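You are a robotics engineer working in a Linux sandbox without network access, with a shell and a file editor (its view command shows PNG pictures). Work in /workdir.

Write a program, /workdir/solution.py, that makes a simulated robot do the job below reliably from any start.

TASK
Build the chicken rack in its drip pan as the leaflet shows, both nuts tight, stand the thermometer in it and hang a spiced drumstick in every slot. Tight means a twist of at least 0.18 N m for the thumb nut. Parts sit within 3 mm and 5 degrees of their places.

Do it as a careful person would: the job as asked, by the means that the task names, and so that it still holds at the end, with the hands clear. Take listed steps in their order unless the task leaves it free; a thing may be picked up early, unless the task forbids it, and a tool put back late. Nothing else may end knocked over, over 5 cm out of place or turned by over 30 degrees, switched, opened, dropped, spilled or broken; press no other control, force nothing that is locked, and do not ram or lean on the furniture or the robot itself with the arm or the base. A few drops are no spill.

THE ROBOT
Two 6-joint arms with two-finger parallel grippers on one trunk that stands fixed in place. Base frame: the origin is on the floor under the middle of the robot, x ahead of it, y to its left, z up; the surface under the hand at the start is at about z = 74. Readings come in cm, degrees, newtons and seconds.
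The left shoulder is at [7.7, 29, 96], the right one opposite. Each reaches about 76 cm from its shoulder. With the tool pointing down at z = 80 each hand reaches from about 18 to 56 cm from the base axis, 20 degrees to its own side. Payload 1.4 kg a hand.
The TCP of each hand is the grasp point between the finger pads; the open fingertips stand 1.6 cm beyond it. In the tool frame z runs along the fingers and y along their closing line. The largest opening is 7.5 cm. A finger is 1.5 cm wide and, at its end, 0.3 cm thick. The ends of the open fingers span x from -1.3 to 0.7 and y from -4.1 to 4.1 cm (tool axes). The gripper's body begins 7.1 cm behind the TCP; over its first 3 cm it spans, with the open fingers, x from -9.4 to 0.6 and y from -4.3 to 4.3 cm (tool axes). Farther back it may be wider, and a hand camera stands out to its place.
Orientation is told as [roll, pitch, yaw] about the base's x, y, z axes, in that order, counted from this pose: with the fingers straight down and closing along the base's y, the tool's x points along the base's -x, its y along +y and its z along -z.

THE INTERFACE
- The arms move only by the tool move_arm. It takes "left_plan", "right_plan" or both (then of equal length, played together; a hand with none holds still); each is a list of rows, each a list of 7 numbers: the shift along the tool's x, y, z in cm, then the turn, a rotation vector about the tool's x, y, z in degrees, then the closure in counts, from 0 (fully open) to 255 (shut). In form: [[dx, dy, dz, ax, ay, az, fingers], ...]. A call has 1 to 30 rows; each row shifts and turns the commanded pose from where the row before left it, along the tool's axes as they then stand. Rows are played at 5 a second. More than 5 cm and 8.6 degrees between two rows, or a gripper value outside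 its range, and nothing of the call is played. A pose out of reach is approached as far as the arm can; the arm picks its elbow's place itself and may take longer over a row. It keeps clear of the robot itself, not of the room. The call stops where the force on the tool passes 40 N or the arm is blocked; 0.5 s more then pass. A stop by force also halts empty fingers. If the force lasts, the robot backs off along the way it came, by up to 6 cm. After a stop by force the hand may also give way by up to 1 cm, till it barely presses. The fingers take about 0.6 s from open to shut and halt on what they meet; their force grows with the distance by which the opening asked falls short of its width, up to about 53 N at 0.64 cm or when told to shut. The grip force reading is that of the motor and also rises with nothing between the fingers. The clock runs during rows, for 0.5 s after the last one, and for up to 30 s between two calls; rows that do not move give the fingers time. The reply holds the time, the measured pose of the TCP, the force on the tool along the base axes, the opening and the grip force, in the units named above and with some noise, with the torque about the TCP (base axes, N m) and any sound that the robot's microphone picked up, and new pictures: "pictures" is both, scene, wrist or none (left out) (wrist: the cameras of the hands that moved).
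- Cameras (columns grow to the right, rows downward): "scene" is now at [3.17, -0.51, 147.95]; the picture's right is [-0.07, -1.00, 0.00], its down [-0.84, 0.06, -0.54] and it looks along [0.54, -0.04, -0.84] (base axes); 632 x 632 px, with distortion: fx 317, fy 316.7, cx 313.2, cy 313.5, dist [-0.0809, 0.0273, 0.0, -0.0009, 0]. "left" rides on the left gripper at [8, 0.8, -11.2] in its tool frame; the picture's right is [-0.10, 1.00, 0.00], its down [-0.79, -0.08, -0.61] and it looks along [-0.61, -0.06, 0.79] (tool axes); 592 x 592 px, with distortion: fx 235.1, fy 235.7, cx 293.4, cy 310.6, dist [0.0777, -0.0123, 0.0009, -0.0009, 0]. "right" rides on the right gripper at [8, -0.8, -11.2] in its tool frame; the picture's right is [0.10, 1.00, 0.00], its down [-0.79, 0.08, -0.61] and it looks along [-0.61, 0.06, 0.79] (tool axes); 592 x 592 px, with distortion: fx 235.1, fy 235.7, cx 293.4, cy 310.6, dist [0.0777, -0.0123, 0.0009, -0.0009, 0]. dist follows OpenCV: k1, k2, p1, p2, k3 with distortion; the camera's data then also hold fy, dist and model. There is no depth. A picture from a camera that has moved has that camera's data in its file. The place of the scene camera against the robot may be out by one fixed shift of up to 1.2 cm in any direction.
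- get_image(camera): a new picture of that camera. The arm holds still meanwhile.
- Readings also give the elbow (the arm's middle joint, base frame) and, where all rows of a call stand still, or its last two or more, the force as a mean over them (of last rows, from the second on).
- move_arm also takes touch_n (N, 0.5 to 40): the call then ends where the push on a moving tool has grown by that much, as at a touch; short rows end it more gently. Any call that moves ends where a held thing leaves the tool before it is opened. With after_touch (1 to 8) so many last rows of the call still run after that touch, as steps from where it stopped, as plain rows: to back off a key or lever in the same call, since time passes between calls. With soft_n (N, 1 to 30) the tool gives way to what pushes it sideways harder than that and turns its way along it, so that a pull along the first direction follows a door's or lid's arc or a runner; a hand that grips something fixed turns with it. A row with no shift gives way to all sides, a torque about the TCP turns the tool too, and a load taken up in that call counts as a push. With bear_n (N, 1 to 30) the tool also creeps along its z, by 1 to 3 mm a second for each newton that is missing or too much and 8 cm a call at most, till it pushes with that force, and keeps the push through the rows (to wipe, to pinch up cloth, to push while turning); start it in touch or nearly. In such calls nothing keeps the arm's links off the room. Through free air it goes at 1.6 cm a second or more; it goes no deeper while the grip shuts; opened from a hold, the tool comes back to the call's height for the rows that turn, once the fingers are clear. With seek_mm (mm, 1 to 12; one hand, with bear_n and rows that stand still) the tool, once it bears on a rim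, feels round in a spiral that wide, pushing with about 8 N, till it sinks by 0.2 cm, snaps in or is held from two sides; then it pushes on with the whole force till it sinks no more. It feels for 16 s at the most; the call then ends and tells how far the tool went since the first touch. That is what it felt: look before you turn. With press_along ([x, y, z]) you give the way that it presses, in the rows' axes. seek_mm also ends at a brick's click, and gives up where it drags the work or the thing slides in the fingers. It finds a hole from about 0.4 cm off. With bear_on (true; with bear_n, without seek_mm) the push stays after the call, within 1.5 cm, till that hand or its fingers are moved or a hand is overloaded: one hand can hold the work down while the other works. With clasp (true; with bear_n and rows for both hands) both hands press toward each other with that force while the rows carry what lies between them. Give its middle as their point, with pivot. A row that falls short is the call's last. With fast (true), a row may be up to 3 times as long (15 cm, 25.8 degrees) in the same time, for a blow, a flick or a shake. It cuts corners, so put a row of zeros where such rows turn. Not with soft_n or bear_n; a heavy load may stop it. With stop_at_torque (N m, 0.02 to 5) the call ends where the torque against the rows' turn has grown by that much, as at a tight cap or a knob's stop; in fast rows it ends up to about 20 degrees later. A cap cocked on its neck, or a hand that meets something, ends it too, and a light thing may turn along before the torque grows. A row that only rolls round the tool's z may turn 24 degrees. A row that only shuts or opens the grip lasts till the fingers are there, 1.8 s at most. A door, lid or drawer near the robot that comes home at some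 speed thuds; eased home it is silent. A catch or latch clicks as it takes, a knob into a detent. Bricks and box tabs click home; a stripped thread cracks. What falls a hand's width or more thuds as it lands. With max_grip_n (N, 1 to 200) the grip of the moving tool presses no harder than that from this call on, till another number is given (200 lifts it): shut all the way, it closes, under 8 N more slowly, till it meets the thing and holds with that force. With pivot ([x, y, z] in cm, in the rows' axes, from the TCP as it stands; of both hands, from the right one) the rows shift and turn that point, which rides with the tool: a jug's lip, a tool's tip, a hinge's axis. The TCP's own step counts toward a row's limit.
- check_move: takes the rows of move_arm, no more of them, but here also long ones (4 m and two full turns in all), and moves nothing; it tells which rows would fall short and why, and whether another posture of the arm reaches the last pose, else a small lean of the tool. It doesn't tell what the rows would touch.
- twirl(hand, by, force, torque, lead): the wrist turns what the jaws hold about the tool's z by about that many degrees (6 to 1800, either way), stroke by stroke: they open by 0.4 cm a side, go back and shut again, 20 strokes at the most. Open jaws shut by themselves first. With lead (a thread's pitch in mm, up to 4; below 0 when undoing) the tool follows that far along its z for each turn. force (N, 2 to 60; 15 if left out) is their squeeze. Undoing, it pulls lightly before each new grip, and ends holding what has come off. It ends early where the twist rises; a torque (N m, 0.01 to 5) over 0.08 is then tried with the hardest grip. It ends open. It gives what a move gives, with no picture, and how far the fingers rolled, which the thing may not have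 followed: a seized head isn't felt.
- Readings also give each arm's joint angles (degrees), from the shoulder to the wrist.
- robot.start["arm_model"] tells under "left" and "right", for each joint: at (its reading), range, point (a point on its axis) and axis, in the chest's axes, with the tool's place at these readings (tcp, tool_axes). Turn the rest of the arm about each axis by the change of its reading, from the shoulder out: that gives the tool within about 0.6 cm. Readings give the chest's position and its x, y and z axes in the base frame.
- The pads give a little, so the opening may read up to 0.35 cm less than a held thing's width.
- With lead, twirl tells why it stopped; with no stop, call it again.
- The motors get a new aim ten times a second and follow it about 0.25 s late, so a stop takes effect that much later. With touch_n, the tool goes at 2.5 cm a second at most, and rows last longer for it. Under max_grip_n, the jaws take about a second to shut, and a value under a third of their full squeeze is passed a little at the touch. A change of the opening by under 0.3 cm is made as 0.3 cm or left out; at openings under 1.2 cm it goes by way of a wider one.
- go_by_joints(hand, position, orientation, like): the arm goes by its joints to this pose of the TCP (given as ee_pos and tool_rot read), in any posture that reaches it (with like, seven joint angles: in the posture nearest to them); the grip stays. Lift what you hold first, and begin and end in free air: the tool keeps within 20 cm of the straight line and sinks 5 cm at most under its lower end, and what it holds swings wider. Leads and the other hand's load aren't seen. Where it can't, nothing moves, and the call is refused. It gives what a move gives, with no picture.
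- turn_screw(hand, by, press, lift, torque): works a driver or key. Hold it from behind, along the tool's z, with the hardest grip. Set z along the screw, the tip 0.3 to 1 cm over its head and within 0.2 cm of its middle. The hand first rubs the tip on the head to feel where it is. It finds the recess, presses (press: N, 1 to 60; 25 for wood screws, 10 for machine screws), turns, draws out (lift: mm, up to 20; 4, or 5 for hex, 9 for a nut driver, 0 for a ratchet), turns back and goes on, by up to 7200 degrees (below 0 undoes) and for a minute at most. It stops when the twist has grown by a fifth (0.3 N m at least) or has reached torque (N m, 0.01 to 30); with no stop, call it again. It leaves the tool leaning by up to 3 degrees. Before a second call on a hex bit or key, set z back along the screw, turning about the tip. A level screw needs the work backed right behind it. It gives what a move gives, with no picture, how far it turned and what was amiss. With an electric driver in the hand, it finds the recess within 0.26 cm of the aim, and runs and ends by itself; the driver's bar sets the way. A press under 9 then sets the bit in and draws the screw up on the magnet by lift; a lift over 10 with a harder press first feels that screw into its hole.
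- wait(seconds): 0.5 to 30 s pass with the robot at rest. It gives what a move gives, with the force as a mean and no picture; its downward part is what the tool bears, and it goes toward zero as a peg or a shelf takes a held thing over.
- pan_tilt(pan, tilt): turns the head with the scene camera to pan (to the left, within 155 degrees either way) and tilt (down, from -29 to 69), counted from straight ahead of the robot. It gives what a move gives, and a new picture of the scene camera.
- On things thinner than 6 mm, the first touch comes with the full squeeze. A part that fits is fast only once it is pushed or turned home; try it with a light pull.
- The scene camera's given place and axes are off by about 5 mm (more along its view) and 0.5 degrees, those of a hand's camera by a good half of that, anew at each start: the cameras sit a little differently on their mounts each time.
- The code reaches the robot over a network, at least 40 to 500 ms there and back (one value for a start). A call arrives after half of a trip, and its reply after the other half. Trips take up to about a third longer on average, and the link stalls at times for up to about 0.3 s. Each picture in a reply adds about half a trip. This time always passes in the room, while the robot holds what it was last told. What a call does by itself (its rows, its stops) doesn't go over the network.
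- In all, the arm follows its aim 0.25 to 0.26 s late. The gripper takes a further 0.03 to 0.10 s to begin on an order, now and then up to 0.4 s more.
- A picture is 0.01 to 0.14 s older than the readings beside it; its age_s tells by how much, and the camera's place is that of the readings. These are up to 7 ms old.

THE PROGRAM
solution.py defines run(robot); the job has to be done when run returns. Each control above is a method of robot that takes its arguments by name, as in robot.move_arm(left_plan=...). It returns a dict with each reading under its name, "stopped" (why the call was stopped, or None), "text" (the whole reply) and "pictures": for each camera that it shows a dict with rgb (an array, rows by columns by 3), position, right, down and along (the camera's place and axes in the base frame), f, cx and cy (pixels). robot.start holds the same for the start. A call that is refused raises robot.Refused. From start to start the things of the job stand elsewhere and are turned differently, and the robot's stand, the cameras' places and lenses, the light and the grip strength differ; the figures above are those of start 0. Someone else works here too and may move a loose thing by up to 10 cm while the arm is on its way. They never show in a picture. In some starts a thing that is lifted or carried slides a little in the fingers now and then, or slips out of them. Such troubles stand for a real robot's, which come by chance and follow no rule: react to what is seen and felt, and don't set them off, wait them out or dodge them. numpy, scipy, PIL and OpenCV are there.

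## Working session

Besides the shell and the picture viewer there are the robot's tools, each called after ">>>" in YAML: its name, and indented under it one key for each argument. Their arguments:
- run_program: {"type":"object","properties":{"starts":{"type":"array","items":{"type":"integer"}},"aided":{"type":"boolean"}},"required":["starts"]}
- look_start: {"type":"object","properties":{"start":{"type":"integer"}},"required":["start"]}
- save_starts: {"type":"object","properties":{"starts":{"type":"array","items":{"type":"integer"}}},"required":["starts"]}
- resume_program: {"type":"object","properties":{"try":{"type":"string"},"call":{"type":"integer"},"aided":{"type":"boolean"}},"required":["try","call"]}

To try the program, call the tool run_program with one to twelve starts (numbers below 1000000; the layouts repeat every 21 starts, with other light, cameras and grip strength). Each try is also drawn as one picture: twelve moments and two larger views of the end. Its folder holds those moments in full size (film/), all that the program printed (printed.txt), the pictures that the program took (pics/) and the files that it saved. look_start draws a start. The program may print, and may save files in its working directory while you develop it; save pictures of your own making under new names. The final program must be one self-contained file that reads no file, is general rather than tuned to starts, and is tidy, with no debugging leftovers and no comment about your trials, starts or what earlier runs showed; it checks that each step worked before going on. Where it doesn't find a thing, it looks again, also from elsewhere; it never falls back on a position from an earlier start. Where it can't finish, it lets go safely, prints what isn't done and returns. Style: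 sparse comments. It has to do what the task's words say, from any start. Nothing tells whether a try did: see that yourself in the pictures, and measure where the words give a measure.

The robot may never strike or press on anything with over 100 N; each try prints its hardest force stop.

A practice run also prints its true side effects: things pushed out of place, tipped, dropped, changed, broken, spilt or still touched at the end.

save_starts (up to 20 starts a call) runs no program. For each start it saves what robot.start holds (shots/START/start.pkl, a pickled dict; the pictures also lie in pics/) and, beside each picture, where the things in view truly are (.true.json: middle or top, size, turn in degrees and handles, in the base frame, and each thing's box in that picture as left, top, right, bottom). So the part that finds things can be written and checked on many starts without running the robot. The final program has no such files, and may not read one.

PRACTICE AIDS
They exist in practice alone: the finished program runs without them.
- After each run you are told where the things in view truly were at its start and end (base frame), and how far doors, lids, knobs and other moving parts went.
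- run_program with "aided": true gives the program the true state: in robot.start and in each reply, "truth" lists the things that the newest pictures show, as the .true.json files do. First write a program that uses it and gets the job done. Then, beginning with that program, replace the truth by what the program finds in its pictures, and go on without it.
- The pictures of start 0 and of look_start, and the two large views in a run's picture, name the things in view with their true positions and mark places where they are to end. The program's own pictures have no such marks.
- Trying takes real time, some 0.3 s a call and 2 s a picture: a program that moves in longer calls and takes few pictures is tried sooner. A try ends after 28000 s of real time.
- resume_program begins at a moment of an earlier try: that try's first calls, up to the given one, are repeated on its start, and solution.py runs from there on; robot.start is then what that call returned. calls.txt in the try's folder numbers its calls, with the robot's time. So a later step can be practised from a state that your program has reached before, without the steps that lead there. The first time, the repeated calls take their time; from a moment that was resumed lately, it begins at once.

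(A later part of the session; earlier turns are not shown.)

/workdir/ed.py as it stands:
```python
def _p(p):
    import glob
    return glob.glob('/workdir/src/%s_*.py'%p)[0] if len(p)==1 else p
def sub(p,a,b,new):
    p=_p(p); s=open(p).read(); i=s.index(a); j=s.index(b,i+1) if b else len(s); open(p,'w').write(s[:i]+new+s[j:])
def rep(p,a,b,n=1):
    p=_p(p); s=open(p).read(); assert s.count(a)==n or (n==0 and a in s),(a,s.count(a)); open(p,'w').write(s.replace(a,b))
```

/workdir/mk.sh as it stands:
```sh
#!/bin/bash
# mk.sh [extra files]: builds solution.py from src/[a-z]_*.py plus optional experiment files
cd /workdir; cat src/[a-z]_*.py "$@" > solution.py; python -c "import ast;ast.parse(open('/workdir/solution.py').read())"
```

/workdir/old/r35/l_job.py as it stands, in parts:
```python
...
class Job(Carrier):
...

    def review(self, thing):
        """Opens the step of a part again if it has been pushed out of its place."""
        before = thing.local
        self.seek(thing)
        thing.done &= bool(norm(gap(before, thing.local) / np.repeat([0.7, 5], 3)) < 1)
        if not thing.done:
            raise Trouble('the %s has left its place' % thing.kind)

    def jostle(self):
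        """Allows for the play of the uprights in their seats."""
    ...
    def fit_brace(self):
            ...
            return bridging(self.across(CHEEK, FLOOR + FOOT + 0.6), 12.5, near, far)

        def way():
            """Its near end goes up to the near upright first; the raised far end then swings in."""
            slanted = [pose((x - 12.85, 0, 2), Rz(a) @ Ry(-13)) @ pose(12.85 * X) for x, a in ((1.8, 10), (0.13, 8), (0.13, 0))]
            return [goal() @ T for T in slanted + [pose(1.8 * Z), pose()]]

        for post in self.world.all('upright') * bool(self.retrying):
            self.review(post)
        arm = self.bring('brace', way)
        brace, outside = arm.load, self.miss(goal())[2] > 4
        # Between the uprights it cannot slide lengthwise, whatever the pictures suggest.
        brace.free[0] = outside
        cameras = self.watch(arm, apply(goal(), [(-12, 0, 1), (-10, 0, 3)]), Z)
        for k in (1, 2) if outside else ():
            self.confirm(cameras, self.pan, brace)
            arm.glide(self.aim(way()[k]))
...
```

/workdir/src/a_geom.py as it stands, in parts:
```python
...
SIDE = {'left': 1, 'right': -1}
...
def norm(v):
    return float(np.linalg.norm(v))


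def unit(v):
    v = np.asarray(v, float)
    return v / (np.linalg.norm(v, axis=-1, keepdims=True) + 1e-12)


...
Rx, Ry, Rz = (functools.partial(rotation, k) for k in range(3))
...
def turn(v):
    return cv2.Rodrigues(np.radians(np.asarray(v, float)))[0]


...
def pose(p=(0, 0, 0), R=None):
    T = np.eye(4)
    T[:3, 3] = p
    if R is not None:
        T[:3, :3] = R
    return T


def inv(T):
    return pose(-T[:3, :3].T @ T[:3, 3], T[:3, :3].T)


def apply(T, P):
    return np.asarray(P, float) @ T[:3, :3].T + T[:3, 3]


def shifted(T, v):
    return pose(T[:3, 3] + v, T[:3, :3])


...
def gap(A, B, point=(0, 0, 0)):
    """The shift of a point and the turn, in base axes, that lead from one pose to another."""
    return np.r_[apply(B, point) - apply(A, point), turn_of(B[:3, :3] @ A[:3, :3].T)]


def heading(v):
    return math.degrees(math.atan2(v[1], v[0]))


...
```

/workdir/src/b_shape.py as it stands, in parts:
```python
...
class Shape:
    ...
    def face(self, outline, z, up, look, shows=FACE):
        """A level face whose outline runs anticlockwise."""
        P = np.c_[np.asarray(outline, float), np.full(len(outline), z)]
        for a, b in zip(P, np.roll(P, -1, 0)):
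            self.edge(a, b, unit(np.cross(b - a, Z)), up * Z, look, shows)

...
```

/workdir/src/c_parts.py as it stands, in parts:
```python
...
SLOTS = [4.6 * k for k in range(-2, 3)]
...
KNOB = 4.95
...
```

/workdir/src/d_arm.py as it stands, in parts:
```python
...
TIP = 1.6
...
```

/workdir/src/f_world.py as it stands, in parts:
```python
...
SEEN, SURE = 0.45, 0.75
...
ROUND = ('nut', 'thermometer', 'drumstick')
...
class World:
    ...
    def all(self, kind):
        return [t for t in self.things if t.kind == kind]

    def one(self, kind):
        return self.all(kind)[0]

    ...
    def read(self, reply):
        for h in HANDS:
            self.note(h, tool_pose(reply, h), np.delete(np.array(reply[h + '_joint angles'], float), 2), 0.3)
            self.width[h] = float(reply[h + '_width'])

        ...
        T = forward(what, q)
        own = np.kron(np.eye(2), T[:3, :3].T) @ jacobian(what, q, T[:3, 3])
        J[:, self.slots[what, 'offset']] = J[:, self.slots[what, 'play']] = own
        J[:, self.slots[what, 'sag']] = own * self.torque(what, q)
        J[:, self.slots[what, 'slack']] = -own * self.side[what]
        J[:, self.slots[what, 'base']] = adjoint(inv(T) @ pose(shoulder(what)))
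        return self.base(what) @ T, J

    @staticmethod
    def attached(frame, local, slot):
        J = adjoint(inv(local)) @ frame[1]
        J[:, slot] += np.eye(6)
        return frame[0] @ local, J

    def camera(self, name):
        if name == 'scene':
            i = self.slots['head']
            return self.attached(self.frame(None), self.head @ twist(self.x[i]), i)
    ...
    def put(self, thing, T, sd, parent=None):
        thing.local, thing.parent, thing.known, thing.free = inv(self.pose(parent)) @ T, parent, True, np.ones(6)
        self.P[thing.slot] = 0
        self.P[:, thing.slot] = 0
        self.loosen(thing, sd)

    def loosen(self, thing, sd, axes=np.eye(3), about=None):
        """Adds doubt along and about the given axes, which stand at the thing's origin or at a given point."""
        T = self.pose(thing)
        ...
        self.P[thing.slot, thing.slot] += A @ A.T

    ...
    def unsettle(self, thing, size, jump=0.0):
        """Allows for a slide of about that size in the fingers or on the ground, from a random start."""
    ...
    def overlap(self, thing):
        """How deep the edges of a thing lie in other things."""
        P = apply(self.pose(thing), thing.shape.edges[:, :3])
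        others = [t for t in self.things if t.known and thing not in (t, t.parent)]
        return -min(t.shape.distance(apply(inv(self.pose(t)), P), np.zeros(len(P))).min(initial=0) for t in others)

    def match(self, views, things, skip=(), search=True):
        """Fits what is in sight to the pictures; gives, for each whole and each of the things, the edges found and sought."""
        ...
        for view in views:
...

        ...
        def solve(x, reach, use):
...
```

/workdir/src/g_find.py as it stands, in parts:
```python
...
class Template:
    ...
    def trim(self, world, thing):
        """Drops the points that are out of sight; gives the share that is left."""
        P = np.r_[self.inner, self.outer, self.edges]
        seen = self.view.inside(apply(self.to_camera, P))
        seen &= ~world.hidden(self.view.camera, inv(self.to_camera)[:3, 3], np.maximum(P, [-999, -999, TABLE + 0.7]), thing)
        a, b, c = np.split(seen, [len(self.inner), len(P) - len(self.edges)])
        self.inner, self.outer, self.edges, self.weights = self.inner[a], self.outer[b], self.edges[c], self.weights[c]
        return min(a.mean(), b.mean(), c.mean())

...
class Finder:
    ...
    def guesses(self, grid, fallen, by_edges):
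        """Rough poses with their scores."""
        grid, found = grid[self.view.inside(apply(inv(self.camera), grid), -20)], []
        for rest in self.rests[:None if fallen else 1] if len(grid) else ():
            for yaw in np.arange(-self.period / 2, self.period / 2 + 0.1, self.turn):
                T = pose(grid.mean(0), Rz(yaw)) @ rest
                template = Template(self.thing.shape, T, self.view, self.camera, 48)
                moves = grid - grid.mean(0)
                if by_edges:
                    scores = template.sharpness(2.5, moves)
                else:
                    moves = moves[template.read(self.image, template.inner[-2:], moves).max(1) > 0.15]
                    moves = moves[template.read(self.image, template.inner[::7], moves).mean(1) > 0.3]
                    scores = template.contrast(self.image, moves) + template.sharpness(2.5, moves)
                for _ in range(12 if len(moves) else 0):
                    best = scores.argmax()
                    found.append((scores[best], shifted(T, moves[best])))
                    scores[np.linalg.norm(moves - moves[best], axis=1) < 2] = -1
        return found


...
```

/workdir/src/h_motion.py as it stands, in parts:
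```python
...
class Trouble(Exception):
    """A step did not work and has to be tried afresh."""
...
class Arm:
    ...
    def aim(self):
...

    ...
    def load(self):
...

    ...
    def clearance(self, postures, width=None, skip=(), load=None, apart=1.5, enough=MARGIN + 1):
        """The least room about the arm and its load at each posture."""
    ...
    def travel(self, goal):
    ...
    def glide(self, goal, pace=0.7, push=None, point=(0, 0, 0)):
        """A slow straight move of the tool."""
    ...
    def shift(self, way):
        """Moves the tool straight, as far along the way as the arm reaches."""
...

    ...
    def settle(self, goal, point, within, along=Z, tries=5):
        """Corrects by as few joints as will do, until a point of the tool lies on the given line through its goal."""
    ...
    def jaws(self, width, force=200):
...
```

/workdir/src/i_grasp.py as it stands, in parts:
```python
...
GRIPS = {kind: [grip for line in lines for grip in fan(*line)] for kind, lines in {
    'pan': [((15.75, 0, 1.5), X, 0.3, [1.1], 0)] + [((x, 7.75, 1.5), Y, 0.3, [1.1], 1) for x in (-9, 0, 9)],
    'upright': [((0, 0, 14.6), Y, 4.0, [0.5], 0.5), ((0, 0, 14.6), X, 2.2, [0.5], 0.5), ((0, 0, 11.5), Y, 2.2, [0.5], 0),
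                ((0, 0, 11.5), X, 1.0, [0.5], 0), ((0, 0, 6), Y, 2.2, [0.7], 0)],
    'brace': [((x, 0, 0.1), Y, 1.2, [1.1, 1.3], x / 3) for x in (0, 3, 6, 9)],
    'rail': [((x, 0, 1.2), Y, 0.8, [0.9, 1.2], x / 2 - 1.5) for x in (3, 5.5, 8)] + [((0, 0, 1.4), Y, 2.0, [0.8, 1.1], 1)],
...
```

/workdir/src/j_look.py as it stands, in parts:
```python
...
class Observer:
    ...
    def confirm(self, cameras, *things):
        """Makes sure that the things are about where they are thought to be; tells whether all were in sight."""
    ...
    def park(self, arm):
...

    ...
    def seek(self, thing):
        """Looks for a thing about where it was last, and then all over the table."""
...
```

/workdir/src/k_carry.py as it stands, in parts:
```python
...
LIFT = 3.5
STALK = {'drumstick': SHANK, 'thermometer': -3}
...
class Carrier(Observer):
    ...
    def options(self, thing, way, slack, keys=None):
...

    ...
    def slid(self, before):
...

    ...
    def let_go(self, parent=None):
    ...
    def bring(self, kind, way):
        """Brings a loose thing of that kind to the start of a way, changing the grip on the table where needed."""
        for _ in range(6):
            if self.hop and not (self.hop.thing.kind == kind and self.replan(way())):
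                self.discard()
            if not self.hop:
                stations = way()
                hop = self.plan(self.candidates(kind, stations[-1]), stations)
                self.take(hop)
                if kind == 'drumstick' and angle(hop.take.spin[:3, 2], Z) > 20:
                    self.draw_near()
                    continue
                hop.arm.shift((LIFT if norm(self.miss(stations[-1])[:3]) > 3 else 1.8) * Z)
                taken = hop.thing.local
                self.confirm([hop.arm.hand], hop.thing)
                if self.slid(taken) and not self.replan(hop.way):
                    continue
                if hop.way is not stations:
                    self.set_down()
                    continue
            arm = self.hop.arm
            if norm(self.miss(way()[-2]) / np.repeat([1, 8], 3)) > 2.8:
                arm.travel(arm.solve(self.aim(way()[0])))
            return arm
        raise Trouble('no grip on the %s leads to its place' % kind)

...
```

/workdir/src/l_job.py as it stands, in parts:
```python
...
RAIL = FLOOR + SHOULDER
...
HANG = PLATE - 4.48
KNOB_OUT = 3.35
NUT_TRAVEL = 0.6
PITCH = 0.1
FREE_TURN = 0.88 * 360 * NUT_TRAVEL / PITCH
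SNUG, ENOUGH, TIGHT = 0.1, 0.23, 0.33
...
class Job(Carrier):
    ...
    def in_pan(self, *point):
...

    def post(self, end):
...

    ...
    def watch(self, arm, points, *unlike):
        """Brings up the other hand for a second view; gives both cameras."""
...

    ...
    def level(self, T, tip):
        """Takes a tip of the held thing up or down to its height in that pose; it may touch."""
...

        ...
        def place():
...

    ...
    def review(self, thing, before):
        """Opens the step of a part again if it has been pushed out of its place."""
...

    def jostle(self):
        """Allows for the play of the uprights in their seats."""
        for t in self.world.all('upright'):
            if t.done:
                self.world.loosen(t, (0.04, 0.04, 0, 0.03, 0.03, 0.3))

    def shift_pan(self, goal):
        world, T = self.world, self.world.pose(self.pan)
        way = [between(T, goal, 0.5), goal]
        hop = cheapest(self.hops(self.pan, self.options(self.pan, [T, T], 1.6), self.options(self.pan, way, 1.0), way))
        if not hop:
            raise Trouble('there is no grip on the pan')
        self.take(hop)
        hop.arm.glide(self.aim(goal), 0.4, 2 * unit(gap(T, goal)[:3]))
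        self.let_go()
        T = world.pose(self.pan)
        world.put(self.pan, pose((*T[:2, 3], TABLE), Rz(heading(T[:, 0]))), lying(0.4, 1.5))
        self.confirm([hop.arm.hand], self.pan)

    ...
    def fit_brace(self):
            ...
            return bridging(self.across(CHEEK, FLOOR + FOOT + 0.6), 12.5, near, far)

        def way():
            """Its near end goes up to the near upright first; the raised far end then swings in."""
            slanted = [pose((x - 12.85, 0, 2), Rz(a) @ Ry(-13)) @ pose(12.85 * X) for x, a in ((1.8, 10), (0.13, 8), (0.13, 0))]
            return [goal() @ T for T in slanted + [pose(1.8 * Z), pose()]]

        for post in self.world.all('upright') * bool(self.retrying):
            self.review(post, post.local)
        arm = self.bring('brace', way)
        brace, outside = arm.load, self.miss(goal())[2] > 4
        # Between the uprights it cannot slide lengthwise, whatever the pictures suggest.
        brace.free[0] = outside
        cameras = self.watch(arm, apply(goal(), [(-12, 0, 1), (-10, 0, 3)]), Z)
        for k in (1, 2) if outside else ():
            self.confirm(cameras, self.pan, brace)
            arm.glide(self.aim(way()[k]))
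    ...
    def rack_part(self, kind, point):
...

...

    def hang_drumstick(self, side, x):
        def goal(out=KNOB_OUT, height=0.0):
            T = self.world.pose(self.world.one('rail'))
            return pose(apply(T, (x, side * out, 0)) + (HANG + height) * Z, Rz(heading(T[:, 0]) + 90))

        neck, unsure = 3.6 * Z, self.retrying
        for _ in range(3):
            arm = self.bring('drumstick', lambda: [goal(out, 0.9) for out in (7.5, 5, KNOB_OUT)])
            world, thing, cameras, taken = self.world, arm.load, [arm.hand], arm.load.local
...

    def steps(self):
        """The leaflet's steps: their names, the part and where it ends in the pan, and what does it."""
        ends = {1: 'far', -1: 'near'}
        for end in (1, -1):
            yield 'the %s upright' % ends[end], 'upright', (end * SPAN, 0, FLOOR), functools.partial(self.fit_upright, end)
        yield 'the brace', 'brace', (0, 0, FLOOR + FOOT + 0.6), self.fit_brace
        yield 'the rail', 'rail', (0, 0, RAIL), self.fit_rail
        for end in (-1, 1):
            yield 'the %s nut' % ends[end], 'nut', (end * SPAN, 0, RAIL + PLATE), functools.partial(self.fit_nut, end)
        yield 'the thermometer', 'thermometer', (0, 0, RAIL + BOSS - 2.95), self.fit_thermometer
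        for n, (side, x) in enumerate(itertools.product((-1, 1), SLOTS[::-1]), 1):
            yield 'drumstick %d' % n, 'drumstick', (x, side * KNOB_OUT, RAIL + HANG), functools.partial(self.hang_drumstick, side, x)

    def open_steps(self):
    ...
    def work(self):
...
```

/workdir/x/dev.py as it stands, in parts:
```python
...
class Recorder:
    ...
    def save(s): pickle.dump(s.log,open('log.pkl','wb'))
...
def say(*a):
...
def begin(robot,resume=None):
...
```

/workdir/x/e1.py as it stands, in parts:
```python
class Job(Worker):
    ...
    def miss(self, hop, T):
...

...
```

```bash
cd /workdir && python - <<'E'
exec(open('ed.py').read())
rep('g','return min(a.mean(), b.mean(), c.mean())','return min(part.sum() / max(len(part), 1) for part in (a, b, c))')
rep('g','''                moves = grid - grid.mean(0)
''','''                if not (len(template.edges) and len(template.outer)):
                    continue
                moves = grid - grid.mean(0)
''')
rep('f','''        """How deep the edges of a thing lie in other things."""
        P = apply(self.pose(thing), thing.shape.edges[:, :3])''','''        """How deep the edges of a thing, or the core of one without edges, lie in other things."""
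        P = apply(self.pose(thing), (thing.shape.edges if len(thing.shape.edges) else thing.shape.balls)[:, :3])''')
rep('k','''                hop.arm.shift((LIFT if norm(self.miss(stations[-1])[:3]) > 3 else 1.8) * Z)
''','''                inside = norm(self.miss(stations[-1])[:3]) < 3
                hop.arm.shift((1.8 if inside else LIFT) * Z)
                for T in stations[-2::-1] if inside and kind in STALK else ():
                    hop.arm.shift(-self.miss(T)[:3])
''')
sub('l','''    @staticmethod
    def stayed(''','''    def jostle(self):''','''    def review(self, thing):
        """Opens the step of a part again if it has been pushed out of its place."""
        before = thing.local
        self.seek(thing)
        thing.done &= bool(norm(gap(before, thing.local) / np.repeat([0.7, 5 + 15 * (thing.kind in ROUND)], 3)) < 1)
        if not thing.done:
            raise Trouble('the %s has left its place' % thing.kind)

''')
rep('l','self.review(post, post.local)','self.review(post)')
rep('l','''        if not hop:
            raise Trouble('there is no grip on the pan')
''','''        if not hop:
            return
''')
sub('l','''    def hang_drumstick(self, side, x):''','''    def steps(self):''','''    def slide_in(self, goal):
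        """Leads a drumstick into a slot with its knob raised, and lets go."""
        neck, unsure = 3.6 * Z, self.retrying
        for _ in range(3):
            arm = self.bring('drumstick', lambda: [goal(out, 0.9) for out in ENTRY])
            world, thing, cameras, taken = self.world, arm.load, [arm.hand], arm.load.local
            unsure += not self.confirm(cameras, self.pan, thing) or norm(gap(taken, thing.local, neck)[:3]) > 0.3
            if not self.slid(taken):
                break
        if unsure:
            cameras = self.watch(arm, apply(world.pose(thing), [KNOB * Z, 0 * Z, -4 * Z]))
            world.unsettle(thing, 0.3)
            self.confirm(cameras[::-1], self.pan, thing)
        for _ in range(2):
            if norm(self.miss(goal(5.8, 0.9), neck) / np.repeat([1, 12], 3)) > 0.8:
                arm.glide(self.aim(goal(5.8, 0.9)))
                self.confirm(cameras, self.pan, thing)
        arm.settle(self.aim(goal(5.8, 0.9)), apply(thing.local, neck), (0.1, 0.3, 0.15, 4, 4, 5))
        arm.glide(self.aim(goal(height=0.9)), 0.5, 0 * Z)
        self.confirm(cameras, self.pan, thing)
        say('  in', self.miss(goal(), neck), arm.force)  # DEV
        if (abs(self.miss(goal(), KNOB * Z)[:2]) > (0.6, 0.7)).any():
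            raise Trouble('the drumstick did not go into its slot')
        self.level(goal(height=0.2), neck)
        off = self.miss(goal(), KNOB * Z)[:3] * [0, 1, 0]
        if world.rng.random() < FORCE_OUT[0]: arm.glide(self.aim(goal(KNOB_OUT + 0.7, 0.2))); off = self.miss(goal(), KNOB * Z)[:3] * [0, 0.5, 0]; say('  forced')  # DEV
        world.put(self.let_go(self.pan), shifted(goal(), off), np.zeros(6), self.pan)
        return thing, cameras

    def push_home(self, thing, goal):
        """Pushes a knob along its slot with the shut fingertips, which stop where it is home."""
        outward, grips = unit(gap(goal(), goal(9))[:3]), GRIPS['drumstick']
        turns = [(arm, reach.cost + grips[i].cost, (goal() @ reach.spin @ grips[i].pose)[:3, :3])
                 for (arm, i), reach in self.options(thing, [goal(out, 0.9) for out in ENTRY], 1.0).items()]
        arm, _, R = min(turns, key=lambda turn: turn[1] + 3 * outward @ turn[2][:, 2])

        def tool(out, height=0.3):
            return pose(apply(goal(out + 1.5, height), KNOB * Z), R) @ pose(-1.2 * Z)

        if arm.clearance(arm.solve(np.array([tool(6, 1), tool(KNOB_OUT)])), skip=self.world.things)[1] < 2:
            self.park(self.arms[arm.other])
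        arm.jaws(0.2)
        arm.travel(arm.solve(tool(6, 1)))
        arm.glide(tool(5.2))
        self.confirm([arm.hand], self.pan)
        arm.settle(tool(5.2), TIP * Z, (0.2, 0.4, 0.15, 6, 6, 6))
        arm.glide(tool(KNOB_OUT - 0.1), 0.3, 0 * Z)
        say('  pushed', arm.hand, R[:, 2], gap(tool(KNOB_OUT - 0.1), arm.tool, TIP * Z)[:3], arm.force)  # DEV
        arm.shift(2.5 * (outward + Z))
        arm.jaws(3.5)
        self.world.put(thing, goal(), np.zeros(6), self.pan)
        return [arm.hand]

    def hang_drumstick(self, side, x):
        world = self.world

        def goal(out=KNOB_OUT, height=0.0):
            T = world.pose(world.one('rail'))
            return pose(apply(T, (x, side * out, 0)) + (HANG + height) * Z, Rz(heading(T[:, 0]) + 90))

        def off():
            return apply(inv(goal()), world.pose(thing)[:3, 3]) * [side, 1, 1]

        def hanging():
            return (abs(off()) < (1.3, 0.5, 0.5)).all()

        def check(cameras):
            world.loosen(thing, (0.1, 0.25, 0.1, 0.5, 0.5, 0))
            seen = self.confirm(cameras, self.pan, thing)
            say('  hung', off(), seen)  # DEV
            if not (seen and hanging()):
                cameras = self.watch(self.arms[cameras[0]], apply(goal(), [KNOB * Z, 0 * Z, -4 * Z]))
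                world.unsettle(thing, 0.2)
                if not (self.confirm(cameras, self.pan, thing) and hanging()):
                    raise Trouble('the drumstick does not hang right')

        thing = self.rack_part('drumstick', (x, side * KNOB_OUT, RAIL + HANG))
        if not (thing and hanging()):
            thing, cameras = self.slide_in(goal)
            check(cameras)
        for _ in range(2):
            if off()[0] > 0.24:
                check(self.push_home(thing, goal))
        thing.done = True

    def look_over(self):
        """Looks at the finished rack from both sides, and more closely at what does not show in its place."""
        world = self.world
        for hand, arm in self.arms.items():
            row = [t for t in world.things if t.kind in STALK and t.done and SIDE[hand] * t.local[1, 3] > -1]
            self.park(self.arms[arm.other])
            self.face(arm, [self.in_pan(x, SIDE[hand] * 5, RAIL - 4)[:3, 3] for x in SLOTS], 22, 35, 15, [X, Z])
            self.confirm([hand], self.pan)
            edges = world.match([self.views[-1]], row, search=False)
            say('  over', np.array([edges[t][0] / max(edges[t][1], 1e-3) for t in row]))  # DEV
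            for thing in row:
                if edges[thing][0] < SEEN * edges[thing][1] - 0.3:
                    self.review(thing)
        self.looked_over = True

''')
rep('l','''KNOB_OUT = 3.35
''','''KNOB_OUT = 3.35
ENTRY = (7.5, 5, KNOB_OUT)
FORCE_OUT = [0.0]  # DEV
''')
E
cat > x/push.py <<'E'

def run(robot):
    FORCE_OUT[0]=0.4
    r, j = begin(robot); t0=time.time()
    try: j.work()
    except Exception: say(traceback.format_exc()); print(traceback.format_exc()[-100:])
    say('END',list(j.open_steps()),'sim',j.arms['right'].reply['time'],'wall',time.time()-t0); print('open:',len(j.open_steps()))
    r.save()
E
./mk.sh x/dev.py x/push.py; (timeout 560 python v/fake.py 4 > /tmp/fake4.out 2>&1; tail -5 /tmp/fake4.out; grep "TROUBLE\|END\|forced\|pushed\|hung\|Error" /tmp/fake/dbg.txt | cut -c1-200; tail -4 /tmp/fake/dbg.txt | cut -c1-250); cat v/fake.py | head -50
```

```text
open: 0
606 5133 52.2100932598114
 530   hung [ 0.03  0.   -0.  ] True
 551   forced
 555   hung [ 0.34  0.06 -0.  ] True
 561   pushed right [-0.14  0.82 -0.56] [-0.   -0.    0.01] [ 0.3 -0.7 -0.3]
 564   hung [-0.  0. -0.] True
 589   hung [0.03 0.01 0.  ] True
 614   hung [ 0.04  0.01 -0.  ] True
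 667   hung [ 0.05  0.01 -0.  ] True
 692   hung [ 0.03 -0.01 -0.  ] True
 713   forced
 717   hung [ 0.34 -0.06  0.  ] True
 722   pushed left [ 0.15 -0.89 -0.44] [-0.01 -0.   -0.  ] [ 0.5  1.3 -0.3]
 725   hung [-0.  0.  0.] True
 748   hung [ 0.06 -0.01  0.  ] True
 768   forced
 772   hung [ 0.34 -0.06 -0.  ] True
 778   pushed left [-0.22 -0.87 -0.44] [-0.01  0.   -0.  ] [ 0.5  1.3 -0.3]
 781   hung [0. 0. 0.] True
 825   hung [ 0.07 -0.01  0.  ] True
 834 END [] sim 1511 wall 52.180431604385376
 828   over [1. 1. 1. 1. 1. 1.]
 832 see r inn 0.00 up9 up9 br9 ra9 nu9 nu9 th9 bl9 ta9 d9999999999 | pa 1.00 moved 0.00/0.0
 832   over [1. 1. 1. 1. 1. 1.]
 834 END [] sim 1511 wall 52.180431604385376
# kinematic stand-in for the robot, to catch coding errors
import sys,pickle,importlib.util,numpy as np,time,glob
from scipy.spatial.transform import Rotation as Rot
import os; os.makedirs('/tmp/fake',exist_ok=True); os.chdir('/tmp/fake')
sp=importlib.util.spec_from_file_location('s','/workdir/solution.py'); S=importlib.util.module_from_spec(sp); sys.modules['s']=S; sp.loader.exec_module(S)
class Fake:
    class Refused(Exception): pass
    def __init__(s,start):
        s.start=start; s.r=dict(start); w=S.World(start); s.T=dict(w.told); s.C=dict(w.told); s.mount=w.mount; s.n=0; s.rows=0; s.k=0; s.r['time']=0
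    def move_arm(s,**kw):
        s.n+=1; stop=None
        for h in S.HANDS:
            for row in kw.get(h+'_plan',[]):
                assert max(S.norm(row[:3])/5,S.norm(row[3:6])/8.6)<=(3 if kw.get('fast') else 1); s.rows+=1
                s.C[h]=s.C[h]@S.twist(np.array(row[:6])); s.T[h]=s.C[h]; s.r[h+'_width']=7.5*(1-row[6]/255) if row[6]<255 else S.HOP.grip.width if hasattr(S,'HOP') else 2.7
            T=s.T[h]; s.r[h+'_ee_pos']=T[:3,3]; s.r[h+'_tool_rot']=Rot.from_matrix(T[:3,:3]@S.DOWN).as_euler('xyz',degrees=True); s.r[h+'_joint angles']=np.insert(S.inverse(h,T),2,0)
        for h in S.HANDS: s.r[h+'_ft_torque']=[0,0,max(0,S.JOB.turned-2150)*.01 if hasattr(S,'JOB') else 0]
        if np.random.rand()<BAD: stop='random stop'
        s.r['time']=round(s.n*.8+s.rows*.2)
        return {**s.r,'pictures':{},'stopped':stop,'text':'time'}
    def go_by_joints(s,**k): return {**s.r,'pictures':{},'stopped':None,'text':'time'}
    def pan_tilt(s,**k): return s.get_image('scene')
    def get_image(s,camera):
        p=dict(s.start['pictures'][camera])
        if camera!='scene': C=s.T[camera]@s.mount[camera]; p.update(position=C[:3,3],right=C[:3,0],down=C[:3,1],along=C[:3,2])
        return {'pictures':{camera:p}}
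if __name__=='__main__':
    BAD=float(sys.argv[2]) if len(sys.argv)>2 else 0
    f=Fake(pickle.load(open('/workdir/shots/%s/start.pkl'%sys.argv[1],'rb'))); t=time.time()
    S.World.match=S.World.see=lambda w,v,*a,**k:{t:np.array([9.,9.]) for t in w.things}
    take=S.Carrier.take; fo=S.Arm.follow; S.force_torque=lambda *a:np.zeros(6)
    def fo2(a,*x,**k): a.drag[:]=0; fo(a,*x,**k)
    S.Arm.follow=fo2
    def take2(s,hop,*a,**k): S.HOP=hop; S.JOB=s; return take(s,hop,*a,**k)
    S.Carrier.take=take2; S.Job.feel_stud=lambda *a:0
    D=pickle.load(open(sorted(glob.glob(f'/workdir/runs/026_start{sys.argv[1]}/ck*.pkl'))[0],'rb'))['things']
    S.find=lambda w,V,thing,*a,**k:[(1,w.pose(thing))] if a[2:] else [(1,d['local']) for d in D if d['kind']==thing.kind]
    S.run(f); print(f.n,f.rows,time.time()-t)
```

```bash
cd /workdir && python - <<'E'
exec(open('ed.py').read())
rep('l','''        if arm.clearance(arm.solve(np.array([tool(6, 1), tool(KNOB_OUT)])), skip=self.world.things)[1] < 2:
            self.park(self.arms[arm.other])
''','''        self.park(self.arms[arm.other])
''')
rep('l','min(turns, key=lambda turn: turn[1] + 3 * outward @ turn[2][:, 2])','min(turns, key=lambda option: option[1] + 3 * outward @ option[2][:, 2])')
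E
./mk.sh x/dev.py x/push.py; (timeout 560 python v/fake.py 9 > /tmp/fake4.out 2>&1; tail -5 /tmp/fake4.out; grep "TROUBLE\|END\|pushed\|Error" /tmp/fake/dbg.txt | cut -c1-200); mkdir -p old/r37 && cp src/*.py old/r37/
```

```text
open: 0
709 5933 49.92121934890747
 611   pushed right [ 0.01  0.74 -0.67] [-0. -0. -0.] [-1.2  0.2 -0.3]
 644   pushed right [ 0.01  0.83 -0.56] [ 0. -0. -0.] [-1.2  0.2 -0.3]
 721   pushed right [ 0.2   0.88 -0.44] [-0.01 -0.    0.  ] [-1.2  0.2 -0.3]
 797   pushed left [ 0.39 -0.91 -0.17] [-0.01  0.   -0.  ] [ 0.1  0.4 -1.1]
 856   pushed left [ 0.18 -0.93 -0.31] [-0. -0. -0.] [ 0.1  0.4 -1.1]
 908   pushed left [ 0.18 -0.93 -0.31] [-0.  0. -0.] [ 0.1  0.4 -1.1]
 976 END [] sim 1754 wall 49.87512016296387
```

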